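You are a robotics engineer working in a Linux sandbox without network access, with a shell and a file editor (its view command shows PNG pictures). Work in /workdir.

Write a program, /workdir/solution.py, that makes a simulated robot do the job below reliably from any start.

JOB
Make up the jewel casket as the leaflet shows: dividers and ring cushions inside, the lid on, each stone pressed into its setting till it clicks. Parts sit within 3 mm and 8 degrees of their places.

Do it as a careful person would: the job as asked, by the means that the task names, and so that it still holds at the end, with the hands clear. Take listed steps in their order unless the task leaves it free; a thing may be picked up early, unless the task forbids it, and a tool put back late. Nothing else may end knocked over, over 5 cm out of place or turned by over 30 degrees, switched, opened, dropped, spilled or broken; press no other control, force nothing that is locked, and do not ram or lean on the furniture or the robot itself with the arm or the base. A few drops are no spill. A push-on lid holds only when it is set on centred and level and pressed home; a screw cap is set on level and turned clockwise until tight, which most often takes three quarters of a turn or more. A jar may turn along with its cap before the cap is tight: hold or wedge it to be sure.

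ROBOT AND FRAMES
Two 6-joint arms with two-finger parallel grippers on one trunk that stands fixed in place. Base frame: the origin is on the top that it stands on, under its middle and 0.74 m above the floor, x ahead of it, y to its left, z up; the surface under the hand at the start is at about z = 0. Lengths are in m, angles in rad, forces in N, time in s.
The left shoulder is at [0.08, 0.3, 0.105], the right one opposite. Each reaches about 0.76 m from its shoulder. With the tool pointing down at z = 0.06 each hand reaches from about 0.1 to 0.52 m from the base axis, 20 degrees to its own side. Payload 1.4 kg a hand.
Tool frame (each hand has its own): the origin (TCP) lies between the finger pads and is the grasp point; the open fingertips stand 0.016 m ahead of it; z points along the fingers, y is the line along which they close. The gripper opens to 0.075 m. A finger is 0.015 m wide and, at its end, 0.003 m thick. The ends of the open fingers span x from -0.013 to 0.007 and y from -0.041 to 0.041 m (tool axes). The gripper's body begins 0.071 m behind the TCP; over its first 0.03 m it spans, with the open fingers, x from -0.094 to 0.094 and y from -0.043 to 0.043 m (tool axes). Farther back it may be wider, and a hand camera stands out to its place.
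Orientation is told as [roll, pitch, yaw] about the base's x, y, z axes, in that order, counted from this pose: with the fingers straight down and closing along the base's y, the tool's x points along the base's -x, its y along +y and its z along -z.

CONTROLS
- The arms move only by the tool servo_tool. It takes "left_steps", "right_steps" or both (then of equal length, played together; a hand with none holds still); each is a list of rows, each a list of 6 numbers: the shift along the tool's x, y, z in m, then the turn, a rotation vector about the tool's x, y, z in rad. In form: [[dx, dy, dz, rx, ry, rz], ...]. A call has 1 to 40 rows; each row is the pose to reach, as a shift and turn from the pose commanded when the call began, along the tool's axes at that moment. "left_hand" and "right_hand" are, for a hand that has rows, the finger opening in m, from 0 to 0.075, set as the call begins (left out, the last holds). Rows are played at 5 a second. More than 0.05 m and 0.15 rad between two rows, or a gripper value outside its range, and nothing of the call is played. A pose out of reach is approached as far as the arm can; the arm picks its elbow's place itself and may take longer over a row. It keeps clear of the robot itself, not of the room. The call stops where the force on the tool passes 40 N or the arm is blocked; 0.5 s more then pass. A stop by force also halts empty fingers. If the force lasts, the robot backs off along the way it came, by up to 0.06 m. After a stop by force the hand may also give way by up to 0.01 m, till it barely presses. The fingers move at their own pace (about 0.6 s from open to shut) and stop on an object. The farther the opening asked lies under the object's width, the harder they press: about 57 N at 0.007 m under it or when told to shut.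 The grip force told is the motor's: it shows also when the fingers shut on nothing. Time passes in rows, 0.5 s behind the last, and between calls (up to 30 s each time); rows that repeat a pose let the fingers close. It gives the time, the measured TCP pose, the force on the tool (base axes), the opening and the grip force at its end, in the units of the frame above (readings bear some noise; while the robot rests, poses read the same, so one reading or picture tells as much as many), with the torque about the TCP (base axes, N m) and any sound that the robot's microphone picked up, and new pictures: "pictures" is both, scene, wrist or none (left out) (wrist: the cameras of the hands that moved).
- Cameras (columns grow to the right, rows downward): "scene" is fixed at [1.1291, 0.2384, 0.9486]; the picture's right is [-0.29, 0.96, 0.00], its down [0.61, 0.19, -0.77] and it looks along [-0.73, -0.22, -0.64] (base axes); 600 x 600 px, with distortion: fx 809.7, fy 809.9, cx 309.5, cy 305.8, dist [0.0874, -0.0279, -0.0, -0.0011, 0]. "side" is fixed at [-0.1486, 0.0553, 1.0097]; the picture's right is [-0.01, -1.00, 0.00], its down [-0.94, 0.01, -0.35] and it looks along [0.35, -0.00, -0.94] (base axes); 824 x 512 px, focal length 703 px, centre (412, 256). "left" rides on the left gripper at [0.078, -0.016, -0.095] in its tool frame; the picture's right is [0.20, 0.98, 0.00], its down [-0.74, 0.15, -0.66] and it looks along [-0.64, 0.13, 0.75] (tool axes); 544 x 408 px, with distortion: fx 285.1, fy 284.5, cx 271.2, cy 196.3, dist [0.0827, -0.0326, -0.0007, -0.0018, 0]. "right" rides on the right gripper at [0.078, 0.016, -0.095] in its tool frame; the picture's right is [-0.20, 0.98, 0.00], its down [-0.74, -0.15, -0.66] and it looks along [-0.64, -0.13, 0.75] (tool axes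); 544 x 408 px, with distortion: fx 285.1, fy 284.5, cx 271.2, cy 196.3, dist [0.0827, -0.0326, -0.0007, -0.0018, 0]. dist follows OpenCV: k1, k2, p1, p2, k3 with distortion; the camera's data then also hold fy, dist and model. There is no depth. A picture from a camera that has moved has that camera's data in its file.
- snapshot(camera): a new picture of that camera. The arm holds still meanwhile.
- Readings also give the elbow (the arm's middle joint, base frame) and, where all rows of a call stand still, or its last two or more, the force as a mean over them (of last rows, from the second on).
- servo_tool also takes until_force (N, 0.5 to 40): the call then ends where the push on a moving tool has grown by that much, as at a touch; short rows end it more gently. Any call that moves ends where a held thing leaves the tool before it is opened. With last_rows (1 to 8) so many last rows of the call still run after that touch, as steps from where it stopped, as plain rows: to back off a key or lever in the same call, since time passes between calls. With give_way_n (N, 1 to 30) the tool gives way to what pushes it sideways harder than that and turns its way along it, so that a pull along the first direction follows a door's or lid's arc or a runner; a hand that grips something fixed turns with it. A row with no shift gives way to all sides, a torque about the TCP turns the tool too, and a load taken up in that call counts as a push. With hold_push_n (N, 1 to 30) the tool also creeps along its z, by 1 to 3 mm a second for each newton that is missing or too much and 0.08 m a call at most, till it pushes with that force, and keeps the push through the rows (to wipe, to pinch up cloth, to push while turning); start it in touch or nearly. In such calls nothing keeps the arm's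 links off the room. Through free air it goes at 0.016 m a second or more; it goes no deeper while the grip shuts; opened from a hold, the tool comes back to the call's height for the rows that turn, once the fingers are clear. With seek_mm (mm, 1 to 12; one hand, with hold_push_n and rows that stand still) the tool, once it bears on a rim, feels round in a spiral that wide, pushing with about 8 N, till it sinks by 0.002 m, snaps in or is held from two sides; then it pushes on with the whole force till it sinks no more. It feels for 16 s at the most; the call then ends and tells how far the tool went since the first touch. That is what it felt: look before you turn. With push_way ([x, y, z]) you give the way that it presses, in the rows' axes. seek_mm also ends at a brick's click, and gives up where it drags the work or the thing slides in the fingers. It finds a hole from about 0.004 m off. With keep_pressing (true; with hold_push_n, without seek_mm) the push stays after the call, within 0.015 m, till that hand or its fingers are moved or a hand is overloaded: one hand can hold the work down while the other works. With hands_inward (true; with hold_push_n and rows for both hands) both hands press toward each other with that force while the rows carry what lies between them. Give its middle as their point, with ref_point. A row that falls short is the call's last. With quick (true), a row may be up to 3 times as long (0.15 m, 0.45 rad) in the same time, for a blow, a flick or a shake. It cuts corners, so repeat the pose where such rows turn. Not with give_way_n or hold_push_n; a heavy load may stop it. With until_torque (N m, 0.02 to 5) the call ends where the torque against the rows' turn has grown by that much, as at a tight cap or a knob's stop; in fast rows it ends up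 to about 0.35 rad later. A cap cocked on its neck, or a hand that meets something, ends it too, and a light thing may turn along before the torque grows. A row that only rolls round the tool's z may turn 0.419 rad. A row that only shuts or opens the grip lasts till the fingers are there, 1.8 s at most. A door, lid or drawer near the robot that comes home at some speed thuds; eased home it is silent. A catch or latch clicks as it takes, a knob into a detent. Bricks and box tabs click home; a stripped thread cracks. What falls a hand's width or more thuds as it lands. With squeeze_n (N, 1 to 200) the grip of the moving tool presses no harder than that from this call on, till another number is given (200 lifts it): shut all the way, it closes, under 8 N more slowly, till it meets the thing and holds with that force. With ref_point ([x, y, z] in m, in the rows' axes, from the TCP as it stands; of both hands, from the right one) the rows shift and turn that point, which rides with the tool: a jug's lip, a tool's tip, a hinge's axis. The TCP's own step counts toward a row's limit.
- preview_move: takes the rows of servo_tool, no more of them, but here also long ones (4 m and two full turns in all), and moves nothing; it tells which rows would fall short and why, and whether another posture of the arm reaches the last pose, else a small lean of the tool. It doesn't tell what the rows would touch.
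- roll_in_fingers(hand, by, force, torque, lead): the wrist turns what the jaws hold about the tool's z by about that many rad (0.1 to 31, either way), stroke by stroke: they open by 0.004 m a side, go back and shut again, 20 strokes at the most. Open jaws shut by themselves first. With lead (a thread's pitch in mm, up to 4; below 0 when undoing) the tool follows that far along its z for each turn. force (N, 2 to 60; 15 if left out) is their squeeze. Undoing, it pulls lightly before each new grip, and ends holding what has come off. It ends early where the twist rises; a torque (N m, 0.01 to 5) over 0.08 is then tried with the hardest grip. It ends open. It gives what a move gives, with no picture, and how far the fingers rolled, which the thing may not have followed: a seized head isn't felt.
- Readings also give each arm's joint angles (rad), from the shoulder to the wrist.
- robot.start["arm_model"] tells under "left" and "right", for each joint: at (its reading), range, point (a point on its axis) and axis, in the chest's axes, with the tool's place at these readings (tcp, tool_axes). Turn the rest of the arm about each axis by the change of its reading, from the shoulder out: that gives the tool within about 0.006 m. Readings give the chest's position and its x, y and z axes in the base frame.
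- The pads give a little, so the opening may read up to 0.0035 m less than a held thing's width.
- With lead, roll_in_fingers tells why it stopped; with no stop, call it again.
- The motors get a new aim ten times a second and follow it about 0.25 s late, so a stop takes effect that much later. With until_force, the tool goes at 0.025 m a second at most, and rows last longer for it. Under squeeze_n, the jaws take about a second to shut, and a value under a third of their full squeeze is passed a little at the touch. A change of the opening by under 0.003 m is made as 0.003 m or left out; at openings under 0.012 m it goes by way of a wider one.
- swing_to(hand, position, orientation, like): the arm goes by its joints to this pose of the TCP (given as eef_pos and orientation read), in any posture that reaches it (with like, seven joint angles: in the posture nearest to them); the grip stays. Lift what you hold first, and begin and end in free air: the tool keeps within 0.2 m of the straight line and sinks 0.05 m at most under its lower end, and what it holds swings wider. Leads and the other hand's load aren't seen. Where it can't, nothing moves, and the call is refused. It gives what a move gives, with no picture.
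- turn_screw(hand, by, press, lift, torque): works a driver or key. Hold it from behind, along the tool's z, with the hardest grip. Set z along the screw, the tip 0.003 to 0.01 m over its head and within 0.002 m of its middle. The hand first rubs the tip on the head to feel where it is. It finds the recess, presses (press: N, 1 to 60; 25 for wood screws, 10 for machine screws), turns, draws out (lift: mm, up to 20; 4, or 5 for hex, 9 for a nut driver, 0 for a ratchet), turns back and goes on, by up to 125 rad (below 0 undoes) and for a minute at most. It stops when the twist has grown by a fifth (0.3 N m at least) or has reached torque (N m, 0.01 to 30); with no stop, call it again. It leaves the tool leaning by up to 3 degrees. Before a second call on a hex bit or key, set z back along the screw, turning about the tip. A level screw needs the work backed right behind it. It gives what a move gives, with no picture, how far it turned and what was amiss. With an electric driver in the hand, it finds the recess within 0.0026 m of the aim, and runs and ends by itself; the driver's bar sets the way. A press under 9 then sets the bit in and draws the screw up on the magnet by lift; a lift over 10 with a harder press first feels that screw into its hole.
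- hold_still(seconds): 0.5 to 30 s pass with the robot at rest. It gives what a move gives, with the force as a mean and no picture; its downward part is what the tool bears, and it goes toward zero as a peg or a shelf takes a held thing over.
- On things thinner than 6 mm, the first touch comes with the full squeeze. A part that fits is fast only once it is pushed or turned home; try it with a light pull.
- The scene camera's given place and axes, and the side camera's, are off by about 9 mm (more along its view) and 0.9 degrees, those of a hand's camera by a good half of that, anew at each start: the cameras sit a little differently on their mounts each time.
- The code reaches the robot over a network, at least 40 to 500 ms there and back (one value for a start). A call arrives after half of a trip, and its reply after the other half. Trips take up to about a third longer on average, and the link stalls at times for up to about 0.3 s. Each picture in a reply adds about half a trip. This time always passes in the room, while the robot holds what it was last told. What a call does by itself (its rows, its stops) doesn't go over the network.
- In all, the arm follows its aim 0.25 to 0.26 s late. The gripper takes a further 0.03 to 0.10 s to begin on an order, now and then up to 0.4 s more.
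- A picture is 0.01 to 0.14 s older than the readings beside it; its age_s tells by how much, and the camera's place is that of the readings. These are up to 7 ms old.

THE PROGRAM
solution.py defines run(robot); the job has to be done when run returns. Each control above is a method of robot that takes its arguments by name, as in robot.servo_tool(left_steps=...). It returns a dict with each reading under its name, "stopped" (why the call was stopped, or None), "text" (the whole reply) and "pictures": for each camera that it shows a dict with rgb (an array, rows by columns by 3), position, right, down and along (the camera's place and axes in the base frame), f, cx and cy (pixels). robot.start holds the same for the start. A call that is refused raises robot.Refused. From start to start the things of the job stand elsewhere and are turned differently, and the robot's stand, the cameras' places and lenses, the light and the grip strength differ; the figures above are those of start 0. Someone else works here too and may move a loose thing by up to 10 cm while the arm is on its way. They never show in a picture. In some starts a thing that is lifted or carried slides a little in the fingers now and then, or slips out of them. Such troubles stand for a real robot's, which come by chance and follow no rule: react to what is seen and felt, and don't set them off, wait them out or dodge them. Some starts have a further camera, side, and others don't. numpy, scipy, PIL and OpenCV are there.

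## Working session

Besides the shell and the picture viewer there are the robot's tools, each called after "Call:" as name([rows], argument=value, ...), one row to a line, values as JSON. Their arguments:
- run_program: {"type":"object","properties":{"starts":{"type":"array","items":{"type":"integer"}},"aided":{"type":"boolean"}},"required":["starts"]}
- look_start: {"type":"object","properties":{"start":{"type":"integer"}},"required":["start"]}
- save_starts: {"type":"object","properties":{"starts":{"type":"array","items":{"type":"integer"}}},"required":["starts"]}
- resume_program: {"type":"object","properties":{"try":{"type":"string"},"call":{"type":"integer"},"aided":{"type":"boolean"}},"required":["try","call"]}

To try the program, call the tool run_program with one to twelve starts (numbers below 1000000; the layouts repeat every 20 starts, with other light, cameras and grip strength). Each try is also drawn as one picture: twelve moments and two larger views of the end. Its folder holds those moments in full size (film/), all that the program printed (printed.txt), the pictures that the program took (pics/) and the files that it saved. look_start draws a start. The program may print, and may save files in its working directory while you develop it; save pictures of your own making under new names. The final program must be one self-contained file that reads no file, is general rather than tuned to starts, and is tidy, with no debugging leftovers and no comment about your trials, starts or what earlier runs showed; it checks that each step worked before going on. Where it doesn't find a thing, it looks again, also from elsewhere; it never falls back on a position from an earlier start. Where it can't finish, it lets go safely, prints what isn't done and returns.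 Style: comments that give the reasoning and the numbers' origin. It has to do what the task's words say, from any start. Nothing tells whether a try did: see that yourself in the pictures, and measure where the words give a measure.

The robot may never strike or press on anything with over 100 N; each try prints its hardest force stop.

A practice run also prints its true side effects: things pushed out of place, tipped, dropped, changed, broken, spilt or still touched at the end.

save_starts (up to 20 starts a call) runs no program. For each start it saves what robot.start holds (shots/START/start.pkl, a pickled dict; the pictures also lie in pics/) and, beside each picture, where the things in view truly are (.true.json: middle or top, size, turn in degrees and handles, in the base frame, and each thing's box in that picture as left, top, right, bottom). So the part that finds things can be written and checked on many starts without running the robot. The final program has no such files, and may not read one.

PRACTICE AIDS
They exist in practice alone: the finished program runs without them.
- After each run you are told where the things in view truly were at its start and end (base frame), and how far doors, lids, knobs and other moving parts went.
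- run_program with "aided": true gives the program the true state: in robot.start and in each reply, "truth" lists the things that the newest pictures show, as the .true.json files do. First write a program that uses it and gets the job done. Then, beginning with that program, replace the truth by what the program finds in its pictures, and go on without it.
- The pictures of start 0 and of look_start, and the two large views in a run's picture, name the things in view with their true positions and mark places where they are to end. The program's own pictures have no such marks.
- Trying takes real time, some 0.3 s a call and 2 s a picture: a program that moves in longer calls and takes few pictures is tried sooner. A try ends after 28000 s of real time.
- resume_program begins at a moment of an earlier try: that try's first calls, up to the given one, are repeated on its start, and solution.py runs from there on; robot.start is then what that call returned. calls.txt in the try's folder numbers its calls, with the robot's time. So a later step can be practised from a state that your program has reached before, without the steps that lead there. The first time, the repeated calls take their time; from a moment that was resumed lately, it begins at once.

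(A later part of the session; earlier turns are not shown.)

```bash
cd /workdir && cat src/80_job*
```

```text
# ---------------------------------------------------------------- the job

ATTEMPTS = 12  # for each part; finding a dropped one again can take several
WEDGED = 0.5 * MM  # a top that is felt this much too high is not yet down
SPRING_BACK = 4 * MM  # by which a cushion widens once it is let go
ALL_ROUND = [np.r_[way, 0] * MM for radius in (1.2, 2.5)  # shifts to feel by, in opposite pairs
             for way in oval(radius, radius, 8)[[0, 4, 2, 6, 1, 5, 3, 7]]]


class Job:
    """Fits the parts one by one. Each is taken, brought to its seat, put in and checked."""

    def __init__(self, robot):
        self.bench = Bench(robot)
        self.planner = Planner(self.bench)
        self.last = None  # the part that was last worked on
        self.source = None  # the tool's pose when it was taken
        self.shunned = []

    def make_up(self):
        self.bench.survey()
        for kind in KIT:
            while self.bench.free_seats(kind):
                self._fit_one(kind)

    def _fit_one(self, kind):
        self.shunned, failures, stops = [], 0, 0
        while failures < ATTEMPTS and stops < ATTEMPTS:
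            try:
                if failures:
                    self.free_hands()
                arm, part, direct = self._take(kind)
                if direct and self._bring_home(arm, part):
                    print(f'{kind.name}: fitted')
                    return
                stops += 1
                self._set_down(arm, part)
            except Trouble as trouble:
                print(f'{kind.name}: {trouble}')
                if isinstance(trouble, Slip):
                    self.bench.land(self.last)
                failures += 1
        raise Trouble(f'the {kind.name} could not be fitted')

    # ------------------------------------------------------------ taking a part

    def _next_part(self, kind):
        near = np.zeros(3) if self.last is None else self.last.middle
        if self.bench.missing(kind):
            self.bench.search(kind, near)
        return min(self.bench.loose(kind), key=lambda part: part.doubts + length(part.middle - near))

    def _take(self, kind):
        """Looks at a part from the side and then from over the grip, until the grip that is best
        for what the views show is the one that the hand is over. Then takes it. If two views leave
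        it unsure which way up the part lies, a third comes from yet another side."""
        bench, views, eyes, sightings = self.bench, [], [], 0
        part = self.last = self._next_part(kind)
        note('take', None, None, kind=kind.name, at=part.middle * 1e3)  #D
        prospects = self.planner.prospects(part)
        arm = min(bench.arms, key=lambda arm: length(arm.foot - part.middle))
        for _ in range(9):
            pick = self.planner.pick(part, prospects, shunned=self.shunned)
            settled, planned = sightings > (1 if part.sure else 3), []
            if pick:
                arm, over = pick.arm, raised(pick.tool, HOVER)
                note('  pick', arm, over, score=round(pick.score, 2), lean=round(pick.lean / DEG), gap=pick.gap * 1e3, part=part)  #D
                if settled and self._is_over(pick):
                    self.shunned.append(pick)
                    return arm, part, self._grasp(pick, part) and pick.direct
                planned = [apply(over, arm.mount[:3, 3])]
            if pick and (settled or sightings % 2):
                self.shunned.append(pick)
                bench.go(arm, over, gap=pick.gap)
                if self._is_over(pick):
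                    self.shunned.pop()
            else:
                bench.go(arm, self.planner.side_view(arm, part, eyes + planned), gap=WIDE_OPEN)
            view = bench.look(arm)
            eyes.append(view.eye)
            if part not in bench.parts:
                raise Trouble('it is no longer where it was')
            # Views from one place share their errors, so only the newest of them counts.
            newest = [old for old in views[-3:] if length(old.eye - view.eye) > 0.03] + [view]
            sightings += 1
            if bench.locate(part, newest):
                views = newest
            elif views and part.share_in_sight(view, bench.obstacles(part)) < 0.5:
                part.sure = False  # something stands before it, so views from the side have to do
            else:
                views = [view] if bench.locate(part, [view]) else []
                sightings = len(views)
        part.doubts += 1
        raise Trouble('no sure grip was found')

    @staticmethod
    def _is_over(pick):
        """Whether the hand is near enough for its calibration to hold all the way to the grip."""
        arm, over = pick.arm, raised(pick.tool, HOVER)
        return (length(over[:3, 3] - arm.tool[:3, 3]) < 12 * MM
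                and angle_between(over, arm.tool) < 25 * DEG and abs(arm.gap - pick.gap) < 2.5 * MM)

    def _grasp(self, pick, part):
        """Closes the fingers on a part and lifts it. Gives whether it lies flat between them."""
        arm = pick.arm
        tolerance = np.array([1.5, 3, 1] if part.kind in STONES else [2.5, 4, 1.5]) * MM
        for height in (11, 7, 7, 7):  # the arm may overshoot, and can only go down exactly
            arm.move(raised(pick.tool, height * MM), stride=0.01)
            left = arm.lower(pick.tool)
            if left > 3 * MM:
                raise Trouble('the fingers came down on something')
            goal = apply(raised(pick.tool, max(left, 0)), (0, 0, 0))  # so little short will do
            if (np.abs(apply(inverse(arm.tool), goal)) < tolerance).all():
                break
        if left > MM:
            arm.ease()
        arm.set_gap(0, squeeze_n=part.kind.squeeze)
        note('  closed', arm, pick.tool, gap=round(arm.gap * 1e3, 1), width=pick.width * 1e3)  #D
        if not 0.4 * pick.width < arm.gap < pick.width + 3 * MM:
            found = 'something wider' if arm.gap > pick.width else 'nothing'
            arm.set_gap(pick.gap, squeeze_n=200)
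            raise Trouble(f'the fingers closed on {found}')
        # Closing centres the part between the pads; along them, it stays where it lay.
        offset = to_twist(inverse(arm.tool) @ pick.tool) * (1, 0, 1, 0, 1, 0)
        arm.load, arm.load_gap = part, arm.gap
        part.hold = from_twist(offset) @ inverse(pick.tool) @ part.place
        self.source = arm.tool
        self._check_hold(arm, part)  #D
        arm.move(raised(arm.tool, 20 * MM), stride=0.006)
        return arm.gap < pick.width + 0.5 * MM

    def _check_hold(self, arm, part):
        """Looks, and follows a part that has slid in the fingers. The lid always swings a little
        on its knob; for a divider, the view is only good to 2 mm. Stones and cushions show too
        little of themselves between the fingers: if they have slid, they miss their seat."""
        view = self.bench.look(arm)
        seen = part.in_hand(view, arm.tool) if isinstance(part, Panel) else None
        note('  hold', None, None, part=part, slid=None if seen is None else np.r_[(apply(seen, part.kind.middle) - apply(part.hold, part.kind.middle)) * 1e3, to_twist(seen @ inverse(part.hold))[3:] / DEG], gap=round(arm.gap * 1e3, 1))  #D
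        if seen is not None and (part.kind is LID or length(
                apply(seen, part.kind.corners) - apply(part.hold, part.kind.corners)).max() > 3 * MM):
            part.hold = seen

    def _let_go(self, arm):
        """Opens the fingers a little, and rises."""
        arm.ease()
        part = arm.unload()
        arm.set_gap(max(arm.gap + RELEASE + SPRING_BACK * (part.kind is CUSHION), 0.013), squeeze_n=200)
        arm.move(raised(arm.tool, HOVER), stride=0.008)

    def _set_down(self, arm, part):
        """Sets a part on a free place of the mat, to be taken anew; failing that, where it was."""
        for _ in range(3):
            tool = self.planner.stop(arm, part)
            on_mat = tool is not None
            tool = tool if on_mat else self.source
            note('set down', arm, tool, tilt=round(tilt_of(tool @ part.hold) / DEG), on_mat=on_mat)  #D
            self.bench.go(arm, raised(tool, HOVER))
            self._check_hold(arm, part)
            others = [thing for other in self.bench.parts if other is not part
                      for thing in other.obstacles()]
            if clearance(tool @ part.hold, part.kind.corners, others) > 2 * MM:
                break
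        if on_mat:
            tool = raised(tool, MAT_TOP - apply(tool @ part.hold, part.kind.corners)[:, 2].min())
        arm.move(raised(tool, 9 * MM), stride=0.01)
        arm.lower(raised(tool, -MM))
        self._let_go(arm)
        if on_mat and tilt_of(part.place) < 40 * DEG:
            part.place = level(part.place, MAT_TOP)
        self.shunned = []
        self.bench.look(arm)

    def free_hands(self):
        """After trouble: gets rid of what is held without dropping it, and rises."""
        for arm in sorted(self.bench.arms, key=lambda arm: arm.load is None):
            arm.ease()
            if arm.load is not None:
                arm.rise()
                self._set_down(arm, arm.load)
            if arm.gap < 0.013:
                arm.set_gap(0.013, squeeze_n=200)
            arm.rise()

    # ------------------------------------------------------------ putting a part in

    def _bring_home(self, arm, part):
        """Puts the held part into a seat, unless it needs another grip. Gives whether it did.
        A divider is tried more often, since it stands poorly outside its clips."""
        for _ in range(5 if part.kind in DIVIDERS else 2):
            put = self.planner.put(arm, part)
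            if put is None:
                break
            seat = self.bench.seat_pose(part.kind, put.seat) @ put.turn
            try:
                self._put_in(arm, part, put)
            except Trouble as trouble:
                # Only a stone bounces away if it is lost right over its seat; the others may fall in.
                near = part.kind not in STONES and length((part.place - seat)[:2, 3]) < 8 * MM
                if arm.load is None and not near:
                    raise
                print(f'{part.kind.name}: {trouble}')
                arm.ease()
                arm.rise()
            if arm.load is None:
                self._confirm(arm, part, put)
                return True
        return False

    def _put_in(self, arm, part, put):
        """Takes the held part down into a seat, and lets go of it."""
        kind, bench = part.kind, self.bench

        def tool_at(height, along=0.0, pitch=0.0):
            """The tool's pose with the part this far from its seat, by the newest view."""
            return (bench.seat_pose(kind, put.seat) @ put.turn
                    @ pose((along, 0, height), (0, pitch, 0)) @ inverse(part.hold))

        note('put', arm, put.tool, seat=put.seat)  #D
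        drop = release_height(kind, part.hold)
        start = kind.lead + drop
        bench.go(arm, tool_at(start + 0.025))
        self._check_hold(arm, part)
        arm.move(tool_at(start + 9 * MM), stride=0.008)
        self._check_hold(arm, part)
        if kind is CUSHION:
            self._drop_cushion(arm, tool_at(drop))
            return
        if kind in DIVIDERS:
            self._slot_divider(arm, part, tool_at)
        elif kind is LID:
            if arm.lower(tool_at(0), ALL_ROUND) > 2 * MM:
                raise Trouble('it does not go into the rim')
            for force in (6, 12, 12, 6):
                arm.creep(tool_at(0), force)
        else:
            arm.heard = ''
            arm.lower(tool_at(1.5 * MM))  # the mouth of the setting holds it 1.8 mm over its seat
            self._press_till_click(arm, tool_at(0), 23)
        note('  in', arm, tool_at(0))  #D
        self._let_go(arm)

    @staticmethod
    def _drop_cushion(arm, goal):
        """The fingers open right where the way down ends, since any further move would let the
        hand stray by some millimetres. Too high, the cushion tips over a rib. Too low, the fingertips
        jam between the dividers and would lift the casket; they are then drawn together first."""
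        left = arm.lower(goal, ALL_ROUND)
        if left > 3 * MM:
            raise Trouble('it does not go in between the dividers')
        note('  in', arm, goal)  #D
        held = arm.gap
        arm.unload()
        arm.set_gap(held + RELEASE + SPRING_BACK)
        note('  dropped', arm, goal, gap=round(arm.gap * 1e3, 1))  #D
        if arm.gap < held + RELEASE:
            arm.set_gap(held - 3 * MM)
        arm.ease()
        arm.move(raised(arm.tool, HOVER), stride=0.008, squeeze_n=200)

    def _slot_divider(self, arm, part, tool_at):
        """The divider is only 1 mm shorter than the casket, and the rim has no chamfer. So one end
        dips in first and is pushed to its wall; then the other end is sure to clear the rim.
        Further down, the ends find their slots between the ribs, again one after the other.
        Heights are counted from the seat: the rim is 30 mm over it, and the ribs 21.7 mm."""
        dip = 3.5 * MM / part.kind.size[0]
        end = max((1, -1), key=lambda end: arm.reach(tool_at(33 * MM, 0, end * dip)[None])[1][0])
        across = tool_at(0)[:3, 1]
        feel = [across * shift * MM for shift in (1.2, -1.2, 2.4, -2.4)]
        left = arm.lower(tool_at(29.5 * MM, -2.5 * MM * end, end * dip))
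        if left > 1.5 * MM:
            raise Trouble('it does not clear the rim')
        for along, height in ((0, 29.5), (2, 29), (3.5, 28.7), (3.5, 28.4)):
            arm.creep(tool_at(height * MM + min(left, 0), along * MM * end, end * dip))
            note('      wall', arm, tool_at(29 * MM, 0, end * dip))  #D
        arm.lower(tool_at(27.5 * MM, 2 * MM * end, end * dip))  # lest that end rise over the rim
        if arm.lower(tool_at(25.5 * MM, 2 * MM * end, end * dip / 4)) > 1.5 * MM:
            raise Trouble('it does not clear the rim')
        # With that end at its wall, the divider is half a millimetre off the middle.
        shift = (inverse(tool_at(0) @ part.hold) @ arm.tool @ part.hold)[0, 3] - 0.5 * MM * end
        part.hold = part.hold @ pose((-shift, 0, 0))
        arm.ease()
        self.bench.look(arm)
        for _ in range(2):  # the wall may have dragged it off the line of its slots
            arm.creep(tool_at(25 * MM, 0, end * dip / 4))
        for height, pitch, push in ((20.5, end * dip * 0.6, 1), (16, 0, 1), (0, 0, 3)):
            if arm.lower(tool_at(height * MM, 0, pitch), feel, push) > 2 * MM:
                raise Trouble('it does not go into its slots')

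    @staticmethod
    def _press_till_click(arm, goal, most):
        """Presses harder and harder, in steps of 5 N. The robot itself stops at 40 N."""
        for force in range(3, most + 1, 5):
            if not arm.clicked:
                arm.creep(goal, force, RUBBING_LAG if force < 5 else MOST_LAG)
                note('      press', arm, goal, force=force, heard=arm.heard)  #D
        if not arm.clicked: note('  no click', arm, goal)  #D

    # ------------------------------------------------------------ checking a part

    def _confirm(self, arm, part, put):
        """Counts a part as fitted once touch, sight or sound shows it in its seat."""
        seat = self.bench.seat_pose(part.kind, put.seat) @ put.turn
        if part.kind is LID:
            self._confirm_lid(arm, part, seat)
        elif part.kind in STONES:
            self._confirm_stone(arm, part, put.seat)
        else:
            self._confirm_inset(arm, part, seat)
        part.seat = put.seat

    def _confirm_inset(self, arm, part, seat):
        """A divider or a cushion is home when its top is felt at the right height. One that has
        stuck on its way down is pushed, and felt anew; a tipped cushion only gently, lest it wedge."""
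        for force in (10, 0) if part.kind is CUSHION else (10, 18, 25, 0):
            part.place = seat
            excess = self._press_top(arm, part, force)
            if excess < WEDGED:
                break
        if not -4 * MM < excess < 1.5 * MM:
            raise Trouble(f'its top is {excess / MM:.0f} mm off')
        part.place = seat

    def _confirm_lid(self, arm, part, seat):
        part.place = seat
        if not part.locate([self.bench.look(arm)], [box(seat, 1, 1, -1, 0)]):
            raise Trouble('it is not to be seen on the casket')
        note('  lid', None, None, off=to_twist(inverse(seat) @ part.place) * np.r_[[1e3] * 3, [1 / DEG] * 3])  #D
        if length((part.place - seat)[:3, 3]) > 2.5 * MM or angle_between(part.place, seat) > 2 * DEG:
            raise Trouble('it does not sit in the rim')
        self.bench.lid = part

    def _confirm_stone(self, arm, part, seat):
        """Only the click counts: a stone that is upside down lies just as deep. If the fingertips
        met the bezel first, the stone has not clicked yet, or has popped out again. It is then
        pressed on its top."""
        bench = self.bench
        for presses_left in (2, 1, 0):
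            part.seat, part.place = seat, bench.seat_pose(part.kind, seat)
            blob = part.blob_in(bench.alone(part, bench.look(arm)))
            note('  done', None, None, part=part, miss=blob and round(blob.miss(part.middle) * 1e3, 1))  #D
            if blob and arm.clicked:
                return
            part.seat = None
            # A finger that hides some of the patch shifts its middle.
            if not (presses_left and blob and blob.miss(part.middle) < (3 + 6 * (1 - blob.whole)) * MM):
                break
            self._press_top(arm, part, 33)
        part.perched = blob is not None
        raise Trouble('it has not clicked into its setting')

    def _press_top(self, arm, part, force):
        """Feels for a part's top with the fingertips and, if need be, presses it with up to some
        force. Gives how much higher than due the top was; the arm's flex makes that read 1 to
        2 mm low."""
        gap = 0.016 if part.kind is CUSHION else 0.0
        tool = self.planner.touch(arm, part, gap)
        arm.move(raised(tool, HOVER), stride=0.01, gap=gap)
        self.bench.look(arm)
        arm.move(raised(tool, 9 * MM), stride=0.01)
        arm.lower(raised(tool, -5 * MM), push=3)
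        excess = arm.tool[2, 3] - tool[2, 3]
        note('  touch', arm, tool, across=round(abs(tool[:3, 1] @ part.place[:3, 0]), 2), excess=round(excess * 1e3, 1))  #D
        if part.kind in STONES:
            self._press_till_click(arm, tool, force)
        elif excess >= WEDGED:
            for share in (0.4, 0.7, 1, 1):
                arm.creep(tool, share * force)
                note('      push', arm, tool, force=share * force)  #D
        arm.ease()
        arm.move(raised(arm.tool, HOVER), stride=0.01)
        return excess

    def undone(self):
        return [f'{len(self.bench.free_seats(kind))} x {kind.name}'
                for kind in KIT if self.bench.free_seats(kind)]


def run(robot):
    job = Job(robot)
    try:
        job.make_up()
    except (Trouble, robot.Refused) as trouble:
        print(f'Stopped, because {trouble}. Not fitted: {", ".join(job.undone())}.')
    try:
        job.free_hands()
        for arm in job.bench.arms:
            job.bench.park(arm)
    except (Trouble, robot.Refused) as trouble:
        print(f'The hands could not withdraw fully, because {trouble}.')
```

```bash
cd /workdir && cat src/10_shapes.py src/40_arm.py
```

```text
"""Makes up the jewel casket in the leaflet's order, guided by the two hand cameras.

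The arms' readings are some degrees and millimetres off, while the parts fit to about half a
millimetre. So every picture is matched against the outlines of the bench, which calibrates
the arm that took it, and every part is steered by where it is seen to be.

All places are in the bench frame: its origin lies on the table under the middle of the
casket's wooden frame, x runs across the mat toward the leaflet, y along the mat toward the
dividers, z up. Poses are 4 x 4 matrices; a twist is a shift followed by a rotation vector.
"""
import collections
import contextlib
import copy
import itertools
import re

import cv2
import numpy as np
from scipy.spatial.transform import Rotation

MM = 0.001
DEG = np.pi / 180
UP = np.array([0.0, 0.0, 1.0])


# ---------------------------------------------------------------- poses

def pose(position=(0, 0, 0), turn=(0, 0, 0)):
    """The pose with this position and rotation vector. Like the functions that follow, it also
    takes whole arrays of them."""
    position, turn = np.broadcast_arrays(np.asarray(position, float), np.asarray(turn, float))
    matrix = np.zeros(turn.shape[:-1] + (4, 4))
    turns = Rotation.from_rotvec(turn.reshape(-1, 3).copy()).as_matrix()
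    matrix[..., :3, :3] = turns.reshape(turn.shape + (3,))
    matrix[..., :3, 3], matrix[..., 3, 3] = position, 1
    return matrix


def from_twist(twist):
    return pose(twist[..., :3], twist[..., 3:])


def to_twist(matrix):
    shift = matrix[..., :3, 3]
    turn = Rotation.from_matrix(matrix[..., :3, :3].reshape(-1, 3, 3)).as_rotvec()
    return np.concatenate([shift, turn.reshape(shift.shape)], -1)


inverse = np.linalg.inv


def apply(matrix, points):
    shift = matrix[..., :3, 3] if np.ndim(points) == 1 else matrix[..., None, :3, 3]
    return np.asarray(points, float) @ matrix[..., :3, :3].swapaxes(-1, -2) + shift


def flat(x, y, z=0.0, yaw=0.0):
    """A level pose."""
    return pose((x, y, z), np.multiply.outer(yaw, UP))


def raised(matrix, height):
    return pose(np.multiply.outer(height, UP)) @ matrix


def yaw_of(matrix):
    return np.arctan2(matrix[..., 1, 0] - matrix[..., 0, 1], matrix[..., 0, 0] + matrix[..., 1, 1])


def level(place, height):
    return flat(*place[:2, 3], height, yaw_of(place))


def tilt_of(matrix):
    return np.arccos(np.clip(matrix[..., 2, 2], -1, 1))


def angle_between(first, second):
    trace = (first[..., :3, :3] * second[..., :3, :3]).sum((-1, -2))
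    return np.arccos(np.clip((trace - 1) / 2, -1, 1))


def length(vector):
    return np.linalg.norm(vector, axis=-1)


def unit(vector):
    return vector / (length(vector)[..., None] + 1e-12)


def distance_to_segment(points, start, end):
    way = end - start
    share = np.clip(((points - start) * way).sum(-1) / ((way * way).sum(-1) + 1e-12), 0, 1)
    return length(points - start - share[..., None] * way)


def spread(shift, turn):
    """The covariance of a twist from its standard deviations (numbers or triples)."""
    return np.diag(np.r_[np.broadcast_to(shift, 3), np.broadcast_to(turn, 3)] ** 2)


def carry_twist(matrix):
    """The 6 x 6 map of a small twist about a pose's own axes to one about its parent's."""
    turn, (x, y, z) = matrix[:3, :3], matrix[:3, 3]
    lever = np.array([[0, -z, y], [z, 0, -x], [-y, x, 0]])
    return np.block([[turn, lever @ turn], [np.zeros((3, 3)), turn]])


# ---------------------------------------------------------------- shapes
# Things are described as convex solids, given by their corners. The sizes (written in mm)
# are those of the kit and of the gripper, measured by triangulation from the hand cameras.

def block(x0, x1, y0, y1, z0, z1):
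    return np.array(list(itertools.product((x0, x1), (y0, y1), (z0, z1))), float) * MM


def oval(a, b, count=32):
    angle = np.arange(count) * 2 * np.pi / count
    return np.c_[a * np.cos(angle), b * np.sin(angle)]


def cut_square(half, cut):
    return np.array([[sx * (half - cut * k), sy * (half - cut * (1 - k))]
                     for sx in (-1, 1) for sy in (-1, 1) for k in (0, 1)])


def stack(*layers):
    """A solid through several outlines, each given with its height."""
    return np.vstack([np.c_[xy, np.full(len(xy), z)] for xy, z in layers]) * MM


def cabochon(a, b):
    """A stone with a straight girdle under a low dome."""
    layers = (1, 0), (1, 9.6), (0.9, 10.9), (0.7, 12.2), (0.4, 13.3), (0.1, 14)
    return stack(*[(oval(a * scale, b * scale, 20), z) for scale, z in layers])


def rounded_block(a, b, height, radius):
    eighth = unit(np.array(list(itertools.product((0, 1, 2), repeat=3)))[1:])
    corner = np.array([a, b, height / 2]) - radius + eighth * radius
    return np.vstack([corner * signs + UP * height / 2
                      for signs in itertools.product((-1, 1), repeat=3)]) * MM


class Solid:
    """A convex solid, the colour cue that marks its outline, and how far off it can be seen."""

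    def __init__(self, corners, cue, sight=0.35, fine=False):
        self.corners, self.cue, self.sight = corners, cue, sight
        self.fine = fine  # so thin that a wide search would take its neighbour for it


MAT_TOP = 12 * MM
MAT_HALF = np.array([124.5, 309.0]) * MM
MAT_COLOUR = np.array([72.0, 80.0, 74.0])
LEAFLET_HALF, LEAFLET_LENGTH, LEAFLET_LEAN = 0.21, 0.297, 26.5 * DEG  # an A3 sheet on an easel
RIM_TOP = 46 * MM
MAT = Solid(block(-124.8, 123.8, -309.3, 309.3, 11.99, 12), 'mat', sight=0.45)
FRAME = Solid(block(-58.2, 58.2, -80.3, 80.3, 12, 21.3), 'wood')
OPENING = Solid(block(-43.5, 43.5, -65.6, 65.6, 45.19, 45.2), 'lining')
RIBS = [Solid(corners, 'rib', sight=0.22, fine=True)
        for wall in (-1, 1) for side in (-1, 1) for corners in (
            block(side * 2, side * 4.5, wall * 63.8, wall * 61, 16, 37.7),
            block(wall * 41.7, wall * 38.9, -22 + side * 2, -22 + side * 4.5, 16, 37.7),
            block(wall * 41.7, wall * 38.9, 22 + side * 2, 22 + side * 4.5, 16, 37.7))]

# The finger as three cross-sections along the tool's z. Each has the corners front inside,
# front outside, rear inside and rear outside, as (x, distance from the pad's face).
FINGER_SECTIONS = [
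    (13.4, [(6.9, -0.1), (6.9, 2.9), (-4.5, -0.1), (-4.5, 0.9)]),
    (-6.6, [(7.0, 0.4), (5.3, 6.8), (-21.9, 0.15), (-21.9, 1.15)]),
    (-42.0, [(7.0, 2.8), (7.3, 18.7), (-55.7, 3.1), (-55.7, 4.1)]),
    (-66.0, [(8.0, 4.0), (8.0, 24.0), (-92.0, 4.0), (-92.0, 22.0)]),
]
FINGER_COLOUR = np.array([35.0, 32.0, 28.5])  # where the mat has the colour above
FINGERTIP = 14.5 * MM  # ahead of the TCP, found by touching the mat
HAND_BODY = np.array(  # the gripper's body, the heels of its fingers, and the wrist behind it
    list(itertools.product(np.linspace(-94, 12, 8), np.linspace(-43, 43, 7), (-71, -105)))
    + list(itertools.product([-94], np.linspace(-43, 43, 7), [-58]))
    + list(itertools.product(np.linspace(-90, 0, 4), (-45, 0, 45), (-140, -180, -220)))) * MM
HAND_CAMERA = np.array(  # its housing and stalk, as counted from the lens
    list(itertools.product((0, 17, 35), (-18, 0, 18), (0, -19, -38)))
    + list(itertools.product((-25, -50), (-18, 18), (-15, -35)))) * MM
HAND_FACE = block(-94, 0, -60, 60, -72, -66)  # the part of the gripper's body that the camera sees


def finger_solids(gap):
    """Both fingers in the tool frame, each as three solids from the tip back."""
    rings = [np.array([(x, y, z) for x, y in ring]) * MM + (0, gap / 2, 0)
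             for z, ring in FINGER_SECTIONS]
    return [Solid(np.vstack(pair) * (1, side, 1), 'finger')
            for pair in zip(rings, rings[1:]) for side in (-1, 1)]


def hand_points(gap):
    """Points all over the hand, closest together at the fingertips, for finding collisions."""
    rings = np.array([[(x, y, z) for x, y in ring] for z, ring in FINGER_SECTIONS]) * MM
    rings[0, :, 2] = FINGERTIP
    rings[:2, 3, 1] = 3 * MM  # to the touch, a finger is this thick right to its rear edge
    points = []
    for level in (0, 0.15, 0.3, 0.5, 0.75, 1, 1.2, 1.45, 1.7, 2, 2.5, 3):
        k = min(int(level), 2)
        ring = rings[k] + (rings[k + 1] - rings[k]) * (level - k)
        points += [ring[:2] + (ring[2:] - ring[:2]) * share for share in np.linspace(0, 1, 5)]
    finger = np.vstack(points) + (0, gap / 2, 0)
    return np.vstack([finger, finger * (1, -1, 1), HAND_BODY])


class Obstacle:
    """An upright prism with half sizes (a, b) between two heights; round if b is None."""

    def __init__(self, place, a, b, bottom, top):
        self.into = inverse(place @ pose((0, 0, (bottom + top) / 2)))
        self.half, self.radius = ((0, 0), a) if b is None else ((a, b), 0)
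        self.half_height = (top - bottom) / 2
        self.top = apply(place, (0, 0, top))[2]

    def distance(self, points):
        local = np.abs(apply(self.into, points))
        x, y = local[..., 0] - self.half[0], local[..., 1] - self.half[1]
        aside = corner_distance(x, y) - self.radius
        return corner_distance(aside, local[..., 2] - self.half_height)

    def hides(self, points, eye, margin=-0.2 * MM):
        """Which points lie behind it, taken as a box and grown by the margin."""
        half = np.r_[np.add(self.half, self.radius), self.half_height] + margin
        start = apply(self.into, points)
        ray = apply(self.into, eye) - start + 1e-12
        low, high = (-half - start) / ray, (half - start) / ray
        enter, leave = np.minimum(low, high).max(-1), np.maximum(low, high).min(-1)
        return (leave > np.maximum(enter, 0)) & (enter < 1)


def box(place, a, b, bottom, top):
    """An obstacle with its sizes in mm."""
    return Obstacle(place, a * MM, b and b * MM, bottom * MM, top * MM)


def four_walls(place, a, b, thickness, top):
    """A hollow box that stands on the mat, with its outer half sizes in mm."""
    half = thickness / 2
    return [box(place @ flat(side * x * MM, side * y * MM), u, v, 12, top)
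            for side in (-1, 1) for x, y, u, v in ((a - half, 0, half, b), (0, b - half, a, half))]


CASKET_BOX = box(np.eye(4), 47, 69, 12, 46)
FRAME_BOX = box(np.eye(4), 58.2, 80.3, 12, 21.3)
FRAME_BARS = four_walls(np.eye(4), 58.2, 80.3, 11.2, 21.3)
MAT_BOX = box(np.eye(4), 124.5, 309.3, 0, 12)
TABLE_BOX = box(np.eye(4), 330, 600, -50, 0)


def corner_distance(x, y):
    """The signed distance from the quarter plane where both x and y are negative."""
    return np.hypot(np.maximum(x, 0), np.maximum(y, 0)) + np.minimum(np.maximum(x, y), 0)


def clearance(places, points, obstacles, enough=0.03):
    """For each pose, how near the points that it carries come to any obstacle."""
    places = np.reshape(places, (-1, 4, 4))
    room = np.full(len(places), enough)
    # Taken in small clusters, most points are ruled out by the distance of their middle.
    cells = np.unique(np.floor(points / 0.045), axis=0, return_inverse=True)[1].ravel()
    clusters = [points[cells == cell] for cell in range(cells.max() + 1)]
    middles = apply(places, [cluster.mean(0) for cluster in clusters])
    radii = np.array([length(cluster - cluster.mean(0)).max() for cluster in clusters])
    for obstacle in obstacles:
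        near = obstacle.distance(middles) - radii < room[:, None]
        for k in np.flatnonzero(near.any(0)):
            close = near[:, k]
            distance = obstacle.distance(apply(places[close], clusters[k])).min(1)
            room[close] = np.minimum(room[close], distance)
    return room


# ---------------------------------------------------------------- moving an arm

WIDE_OPEN = 0.075
TRAVEL_HEIGHT = 0.115  # the fingertips then pass 2 cm over a stone on the knob of the closed lid
FREE_RADIUS = 0.165  # from the arm's first axis; nearer, a rolling hand may meet the shoulder
LIMIT_MARGIN = 0.025  # rad kept from a joint's end, so that small corrections remain possible
STIFFNESS = np.array([80, 80, 80, 10, 10, 10.0])  # N m per rad, from each joint's give under load
STEP = 2.5 * MM  # a little more than the joints' friction swallows
MOST_LAG = np.r_[3 * MM, 3 * MM, 2.5 * MM, np.full(3, 1.2 * DEG)]  # about 1.5 N and 0.2 N m
RUBBING_LAG = MOST_LAG * (3, 3, 1, 1, 1, 1)


class Trouble(Exception):
    """A step did not work out; the text says what was seen or felt."""


class Slip(Trouble):
    """The held part has left the fingers."""


def between(start, end, share):
    """The pose at this share of the straight way from one pose to another."""
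    return start @ from_twist(np.multiply.outer(share, to_twist(inverse(start) @ end)))


class Arm:
    """One arm with its hand and camera. Its poses are the true ones, in the bench frame."""

    def __init__(self, robot, side):
        self.robot, self.side = robot, side
        self.chain = Chain(robot.start['arm_model'][side], np.array(robot.start['chest position']))
        self.calibration = Calibration(self.chain)
        self.reply = robot.start
        self.angles = self._read_angles()
        self.aim = self.angles  # where the arm would be if nothing held it back
        self.thrust = np.zeros(6)  # the part of the aim that is meant as a push
        self.heard = ''
        self.fell_short = False
        self.load = None  # the part in the fingers
        self.load_gap = 0.0  # the opening at which they closed on it
        picture = robot.start['pictures'][side]
        axes = np.column_stack([picture[key] for key in ('right', 'down', 'along')])
        camera = pose(picture['position'], Rotation.from_matrix(axes).as_rotvec())
        self.mount = inverse(self.chain.forward(self.angles)[0]) @ camera
        self.stated_lens = self.mount[:3, 3]
        self.mount_doubt = spread(np.array([6, 5, 9]) * MM, 0.35 * DEG)
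        self.mount_views = []
        self.gain = np.ones(3)
        self.placed = False  # whether it knows where the bench is
        view = View(picture, self.gain)
        self._calibrate_mount(view)
        # The fingers serve as a grey card until the mat is found.
        view.camera = self.mount
        fingers = view.without([solid.corners for solid in finger_solids(self.gap)[:4]], 0).blocked
        self.gain = FINGER_COLOUR / np.median(view.rgb[cv2.erode(fingers, np.ones((5, 5))) > 0], axis=0)

    def _read_angles(self):
        """The joint angles behind the read pose, which has more digits than they have."""
        roll, pitch, yaw = self.reply[self.side + '_orientation']
        rough = np.array(self.reply[self.side + '_joint angles'])[JOINTS]
        read = tool_pose(self.reply[self.side + '_eef_pos'], yaw, pitch, roll)
        exact, found = self.chain.solve(read, rough)
        return exact if found else rough

    @property
    def tool(self):
        return self.calibration.tool(self.angles)

    @property
    def gap(self):
        return self.reply[self.side + '_finger_gap']

    @property
    def clicked(self):
        """Whether a stone has snapped into its setting, and has not popped out again since."""
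        return self.heard.rfind('snap') > self.heard.rfind('pop')
< truncated lines 352-375 >
...   4 mm. Where the estimate leaves a doubt, the robot is asked. Its preview takes the present
        sag and opening of the hand, so it only tells from near by and with about that gap."""
        outs = np.array([60, 50, 40, 30, 20, 12, 8, 4, 0, -4]) * MM
        if (length(tool[:3, 3] - self.tool[:3, 3]) > 0.12 or abs(self.gap - gap) > 0.013
                or self.reach(tool[None], gap)[2][0] > 0.016):
            return -outs[-1]
        outward = unit((tool[:3, 3] - self.foot) * (1, 1, 0))
        approach = pose(np.outer(outs, outward) + np.outer(np.maximum(1.7 * outs - 0.03, 0), UP)) @ tool
        stations = [self.posture(self._station(place)) for place in (self.tool, tool)]
        places = self.chain.forward(np.vstack([self.angles, np.linspace(*stations, 4),
                                               self.calibration.angles_for(approach)[0]]))[0]
        rows = to_twist(inverse(places[0]) @ places[1:])
        text = self.robot.preview_move(**{self.side + '_steps': rows.tolist()})['text']
        short = re.search(r'\(row (\d+):.*?short by ([\d.]+) m', text)
        note('      preview', None, None, az=round((yaw_of(tool @ pose(turn=(0, np.pi, 0))) / DEG) % 360), rp=np.round(Rotation.from_matrix(tool[:3, :3] @ TOOL_DOWN).as_euler('xyz', degrees=True)), short=short and short.groups())  #D
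        if short is None:
            return -outs[-1]
        return (self.gap - gap) / 2 - outs[max(int(short[1]) - 5, 0)] - float(short[2])

    def posture(self, target, margin=LIMIT_MARGIN):
        """Readings for a pose, or for the nearest with the same TCP. The wrist's pitch ends at
        88 degrees, so high or far away the fingers have to point outward."""
        axis = unit(np.cross(target[:3, 3] - self.foot, UP))
        leans = np.arange(0, 70, 2)[:, None] * DEG
        leaning = pose(target[:3, 3], axis * leans) @ pose(-target[:3, 3]) @ target
        angles, margins = self.calibration.angles_for(leaning)
        low, high = self.calibration.limits()
        angles[:, 5] = np.clip(angles[:, 5], low[5] + 0.03, high[5] - 0.03)
        usable = (margins != -1) & (self.calibration.margin(angles) > margin)
        if not usable.any():
            raise Trouble(f'the {self.side} arm cannot reach that far')
        return angles[usable.argmax()]

    def aim_at(self, point, distance, roll=0.0):
        """Readings that point the fingers at a point from this far, as upright as possible, or
        None. The camera's clearest view is of what lies that way."""
        outward = point - self.foot
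        leans = np.arange(0, 55, 5)[:, None] * DEG
        tools = (pose(point, unit(np.cross(outward, UP)) * leans)
                 @ tool_pose(UP * distance, np.arctan2(outward[1], outward[0]) + roll))
        angles, margins, room = self.reach(tools)
        usable = (margins > LIMIT_MARGIN) & (room > 0) & (tools[:, 2, 3] > TRAVEL_HEIGHT - 5 * MM)
        return angles[usable.argmax()] if usable.any() else None

    def _joint_steps(self, start, end, stride):
        """Even steps between two postures, short enough for servo_tool's 0.05 m and 0.15 rad."""
        probes = self.chain.forward(np.linspace(start, end, 9))[0]
        moves = to_twist(inverse(probes[:-1]) @ probes[1:])
        count = 8 * max(length(moves[:, :3]).max() / stride, length(moves[:, 3:]).max() / 0.13)
        return list(np.linspace(start, end, int(count) + 2)[1:])

    def _route(self, stations):
        """Readings that lead by the joints through some postures without sagging on the way."""
        path = [self.angles]
        for station in stations:
            for step in self._joint_steps(path[-1], station, 0.1):
                place = self.calibration.tool(step)
                sagging = TRAVEL_HEIGHT - 5 * MM - place[2, 3]
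                lifted = self.posture(raised(place, sagging)) if sagging > 0 else step
                path += self._joint_steps(path[-1], lifted, 0.035)
        return path[1:]

    # ------------------------------------------------------------ calls to the robot

    def _take_in(self, reply):
        self.reply, before = reply, self.angles
        self.angles = self._read_angles()
        self.calibration.travel(self.angles - before)
        self.heard += str(reply.get('heard') or '')
        emptied = 'left the tool' in str(reply['stopped'])  # may come a call after the gap shows it
        self.fell_short = emptied or any('out of reach' in key for key in reply)
        if reply['stopped'] or self.fell_short:  # the command then ends where the arm does
            self.aim, self.thrust = self.angles, np.zeros(6)
        if self.load is not None and (emptied or self.gap < self.load_gap / 2):
            self.unload()
            raise Slip('it slipped out of the fingers')
        if reply['stopped'] and not emptied:
            raise Trouble(f'the {self.side} arm was {reply["stopped"]}')

    def unload(self):
        """Notes that the fingers no longer hold their part, and gives it."""
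        part, self.load = self.load, None
        part.place, part.hold = self.tool @ part.hold, None
        part.seen_from, part.perched = np.inf, False
        return part

    def rest(self):
        self._take_in(self.robot.hold_still(seconds=0.5))

    def send(self, rows, gap=None, **options):
        """One call of servo_tool."""
        options[self.side + '_steps'] = np.asarray(rows, float).tolist()
        if gap is not None:
            options[self.side + '_hand'] = float(np.clip(gap, 0, WIDE_OPEN))
        self._take_in(self.robot.servo_tool(**options))

    def set_gap(self, gap, **options):
        """Moves the fingers and waits for them at rest, since the arm trembles during rows."""
        self.send(np.zeros((1, 6)), gap, **options)
        for _ in range(5):
            before = self.gap
            self.rest()
            note('      gap', None, None, want=round(gap * 1e3, 1), before=round(before * 1e3, 1), now=round(self.gap * 1e3, 1))  #D
            if abs(self.gap - before) < 0.3 * MM:
                break

    def _follow(self, path, **options):
        """Plays a list of joint readings. Rows count from the last command."""
        for first in range(0, len(path), 20):
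            steps = np.array(path[first:first + 20])
            origin = inverse(self.chain.forward(self.aim)[0])
            self.aim = steps[-1]
            self.send(to_twist(origin @ self.chain.forward(steps)[0]), **options)
            if self.fell_short:
                note('  short', None, None, text=self.reply['text'].split('arm can: ')[-1][:130])  #D
                break

    def _fly(self, path, **options):
        """In free air the rows are counted from the read pose, which cancels the sag so far."""
        self.aim, self.thrust = self.angles + self.thrust, np.zeros(6)
        self._follow(path, **options)

    # ------------------------------------------------------------ through free air

    def move(self, target, stride=0.015, **options):
        """Goes straight to a pose, with the fingers leaning where the reach requires it."""
        start, path = self.tool, [self.angles]
        count = int(length(target[:3, 3] - start[:3, 3]) / stride) + 1
        for place in between(start, target, np.arange(1, count) / count):
            with contextlib.suppress(Trouble):  # the joints' own way bridges such a stretch
                path += self._joint_steps(path[-1], self.posture(place, 0.003), 1.3 * stride)
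        path += self._joint_steps(path[-1], self.posture(target, 0.003), 1.3 * stride)
        self._fly(path[1:], **options)

    def _station(self, place):
        """The nearest pose at which the hand can swing and roll freely."""
        outward = (place[:3, 3] - self.foot) * (1, 1, 0)
        return pose(unit(outward) * max(FREE_RADIUS - length(outward), 0)
                    + UP * max(TRAVEL_HEIGHT - place[2, 3], 0)) @ place

    def rise(self):
        station = self._station(self.tool)
        shift = station[:3, 3] - self.tool[:3, 3]
        if length(shift[:2]) > 4 * MM and self.tool[2, 3] < 0.045:  # still among the parts
            self.move(raised(self.tool, 20 * MM))
        if length(shift) > 4 * MM:
            self.move(station, stride=0.02)
            if self.fell_short:  # the shoulder overhangs the hand
                self.move(pose(shift * (0.4, 0.4, 0)) @ self.tool)
                self.move(station, stride=0.02)

    def swing(self, angles, obstacles, **options):
        """Goes to a posture above all that lies on the bench. The joints' own way is an arc; if
        that comes near something tall, the hand goes by a point nearer to the shoulder."""
        self.rise()
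        hand = self.hand()
        halfway = self.calibration.tool((self.angles + angles) / 2)
        inward = unit((self.foot - halfway[:3, 3]) * (1, 1, 0))
        routes = []
        for detour in (0, 0.04, 0.08, -0.05):
            via = self._station(pose(inward * detour + UP * 0.02) @ halfway)
            with contextlib.suppress(Trouble):
                path = self._route([self.posture(via), angles] if detour else [angles])
                room = clearance(self.calibration.tool(np.array(path)), hand, obstacles)
                routes.append((room.min(), path))
                if room.min() > min(0.015, room[0], room[-1]) - MM:
                    break
        if not routes:
            raise Trouble(f'the {self.side} arm finds no way there')
        self._fly(max(routes, key=lambda route: route[0])[1], **options)

    def travel(self, target, obstacles, **options):
        """Goes to a pose from above."""
        self.swing(self.posture(self._station(target)), obstacles, **options)
        self.move(target, stride=0.02)

    # ------------------------------------------------------------ in and near touch

    def creep(self, target, force=0.0, most_lag=MOST_LAG):
        """A small, exact move that is safe in touch, with a downward push in N.

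        Friction leaves the arm short of its aim, so that lag is added to the next aim; but only
        up to a limit, lest the push on whatever blocks the way add up. The push itself comes
        from aiming each joint as far ahead as its stiffness needs for its share of the force.
        """
        slope = self.chain.jacobian(self.angles)[1]
        lag = np.clip(slope @ (self.aim - self.thrust - self.angles), -most_lag, most_lag)
        angles, margin = self.calibration.angles_for(target, self.angles)
        if margin < -0.03:
            raise Trouble(f'the {self.side} arm cannot reach that far')
        self.thrust = -force * slope[2] / STIFFNESS
        aim = angles + np.linalg.solve(slope, lag) + self.thrust
        self._follow(self._joint_steps(self.aim, aim, 0.012))

    def ease(self):
        """Takes every push back; else the hand would spring as soon as the fingers open."""
        path = self._joint_steps(self.aim, self.angles, 0.012)
        self.thrust = np.zeros(6)
        self._follow(path)

    def lower(self, target, feel=(), push=1.0):
        """Goes down to a pose in small steps. As no joint reverses on the way, the tool keeps
        within 0.3 mm of the line. Where it comes to bear on something, it adds the push (N), and
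        then rubs toward each shift in feel until it sinks again. Gives the height that is left."""
        shifts, aside, stalls = iter(feel), np.zeros(3), 0
        left = lowest = self.tool[2, 3] - target[2, 3]
        for _ in range(150):
            if left < 0.5 * MM or (stalls >= 2 and left < 1.2 * MM):
                break
            if stalls > 1 and stalls % 3 == 1:
                aside = next(shifts, None)
                if aside is None:
                    break
            step = np.clip(0.6 * left, MM, STEP)  # a joint that sticks jumps by two steps later
            self.creep(pose(aside + UP * max(left - step, 0)) @ target, push * (stalls >= 2),
                       RUBBING_LAG if stalls >= 4 else MOST_LAG)
            left = self.tool[2, 3] - target[2, 3]
            note('      lower', self, target, sunk=round((lowest - left) * 1e3, 1), aside=aside * 1e3)  #D
            stalls = 0 if lowest - left > step / 4 else stalls + 1
            lowest = min(lowest, left)
            if stalls == 0 and aside.any():
                aside = (self.tool[:3, 3] - target[:3, 3]) * (1, 1, 0)
        return left

    # ------------------------------------------------------------ the camera

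    def _view(self, picture, tool, gap):
        view = View(picture, self.gain)
        view.camera = tool @ self.mount
        hand = [solid.corners for solid in finger_solids(gap)] + [HAND_FACE]
        return view.without([apply(tool, corners) for corners in hand], 3)

    def picture(self):
        """A view from the hand's camera, posed as the calibration expects."""
        self.rest()
        picture = self.robot.snapshot(camera=self.side)['pictures'][self.side]
        self._calibrate_mount(View(picture, self.gain))
        return self._view(picture, self.tool, self.gap)

    def blank_view(self):
        """The geometry of a view with open fingers, in the tool frame, for planning."""
        return self._view(self.robot.start['pictures'][self.side], np.eye(4), WIDE_OPEN)

    def _calibrate_mount(self, view):
        """The camera sits up to 2 cm off its stated place; the empty fingers show where. That is
        too far for one search, so the first fit starts from all round. A few more views, at
        other openings, then fix the place to about 0.1 mm."""
        opening = round(self.gap, 2)
        if self.load is not None or self.gap < 0.015 or self.mount_views.count(opening) >= 2:
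            return
        view.camera = self.mount

        def fit_from(guess, reaches):
            return Fit([view], finger_solids(self.gap), guess, self.mount_doubt, reaches,
                       hidden_on_fingers)

        guess = np.eye(4)
        if not self.mount_views:
            shifts = np.array(list(itertools.product((-8, 0, 8), (-6, 0, 6), (-13, 0, 13)))) * MM
            guess = max((fit_from(pose(shift), (20, 10, 4)) for shift in shifts),
                        key=lambda fit: fit.quality).place
        fit = fit_from(guess, (5, 3, 2, 2))
        note('    mount', None, None, side=self.side, share=round(fit.share, 2), at=(inverse(fit.place) @ self.mount)[:3, 3] * 1e3)  #D
        if fit.share > 0.65:
            self.mount, self.mount_doubt = inverse(fit.place) @ self.mount, fit.covariance
            self.mount_views.append(opening)

    def balance_colours(self, view):
        """Scales the colour channels so that the mat always looks the same, whatever the light."""
        colours, valid, points = view.plan(MAT_TOP, (0, 0), MAT_HALF - 0.01, 4 * MM)
        valid &= (np.abs(points[..., :2]) > (0.065, 0.09)).any(-1) & is_mat(colours)
        if valid.sum() > 100:
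            change = MAT_COLOUR / np.median(colours[valid], axis=0)
            self.gain = self.gain * change
            view.rgb *= change.astype(np.float32)
```

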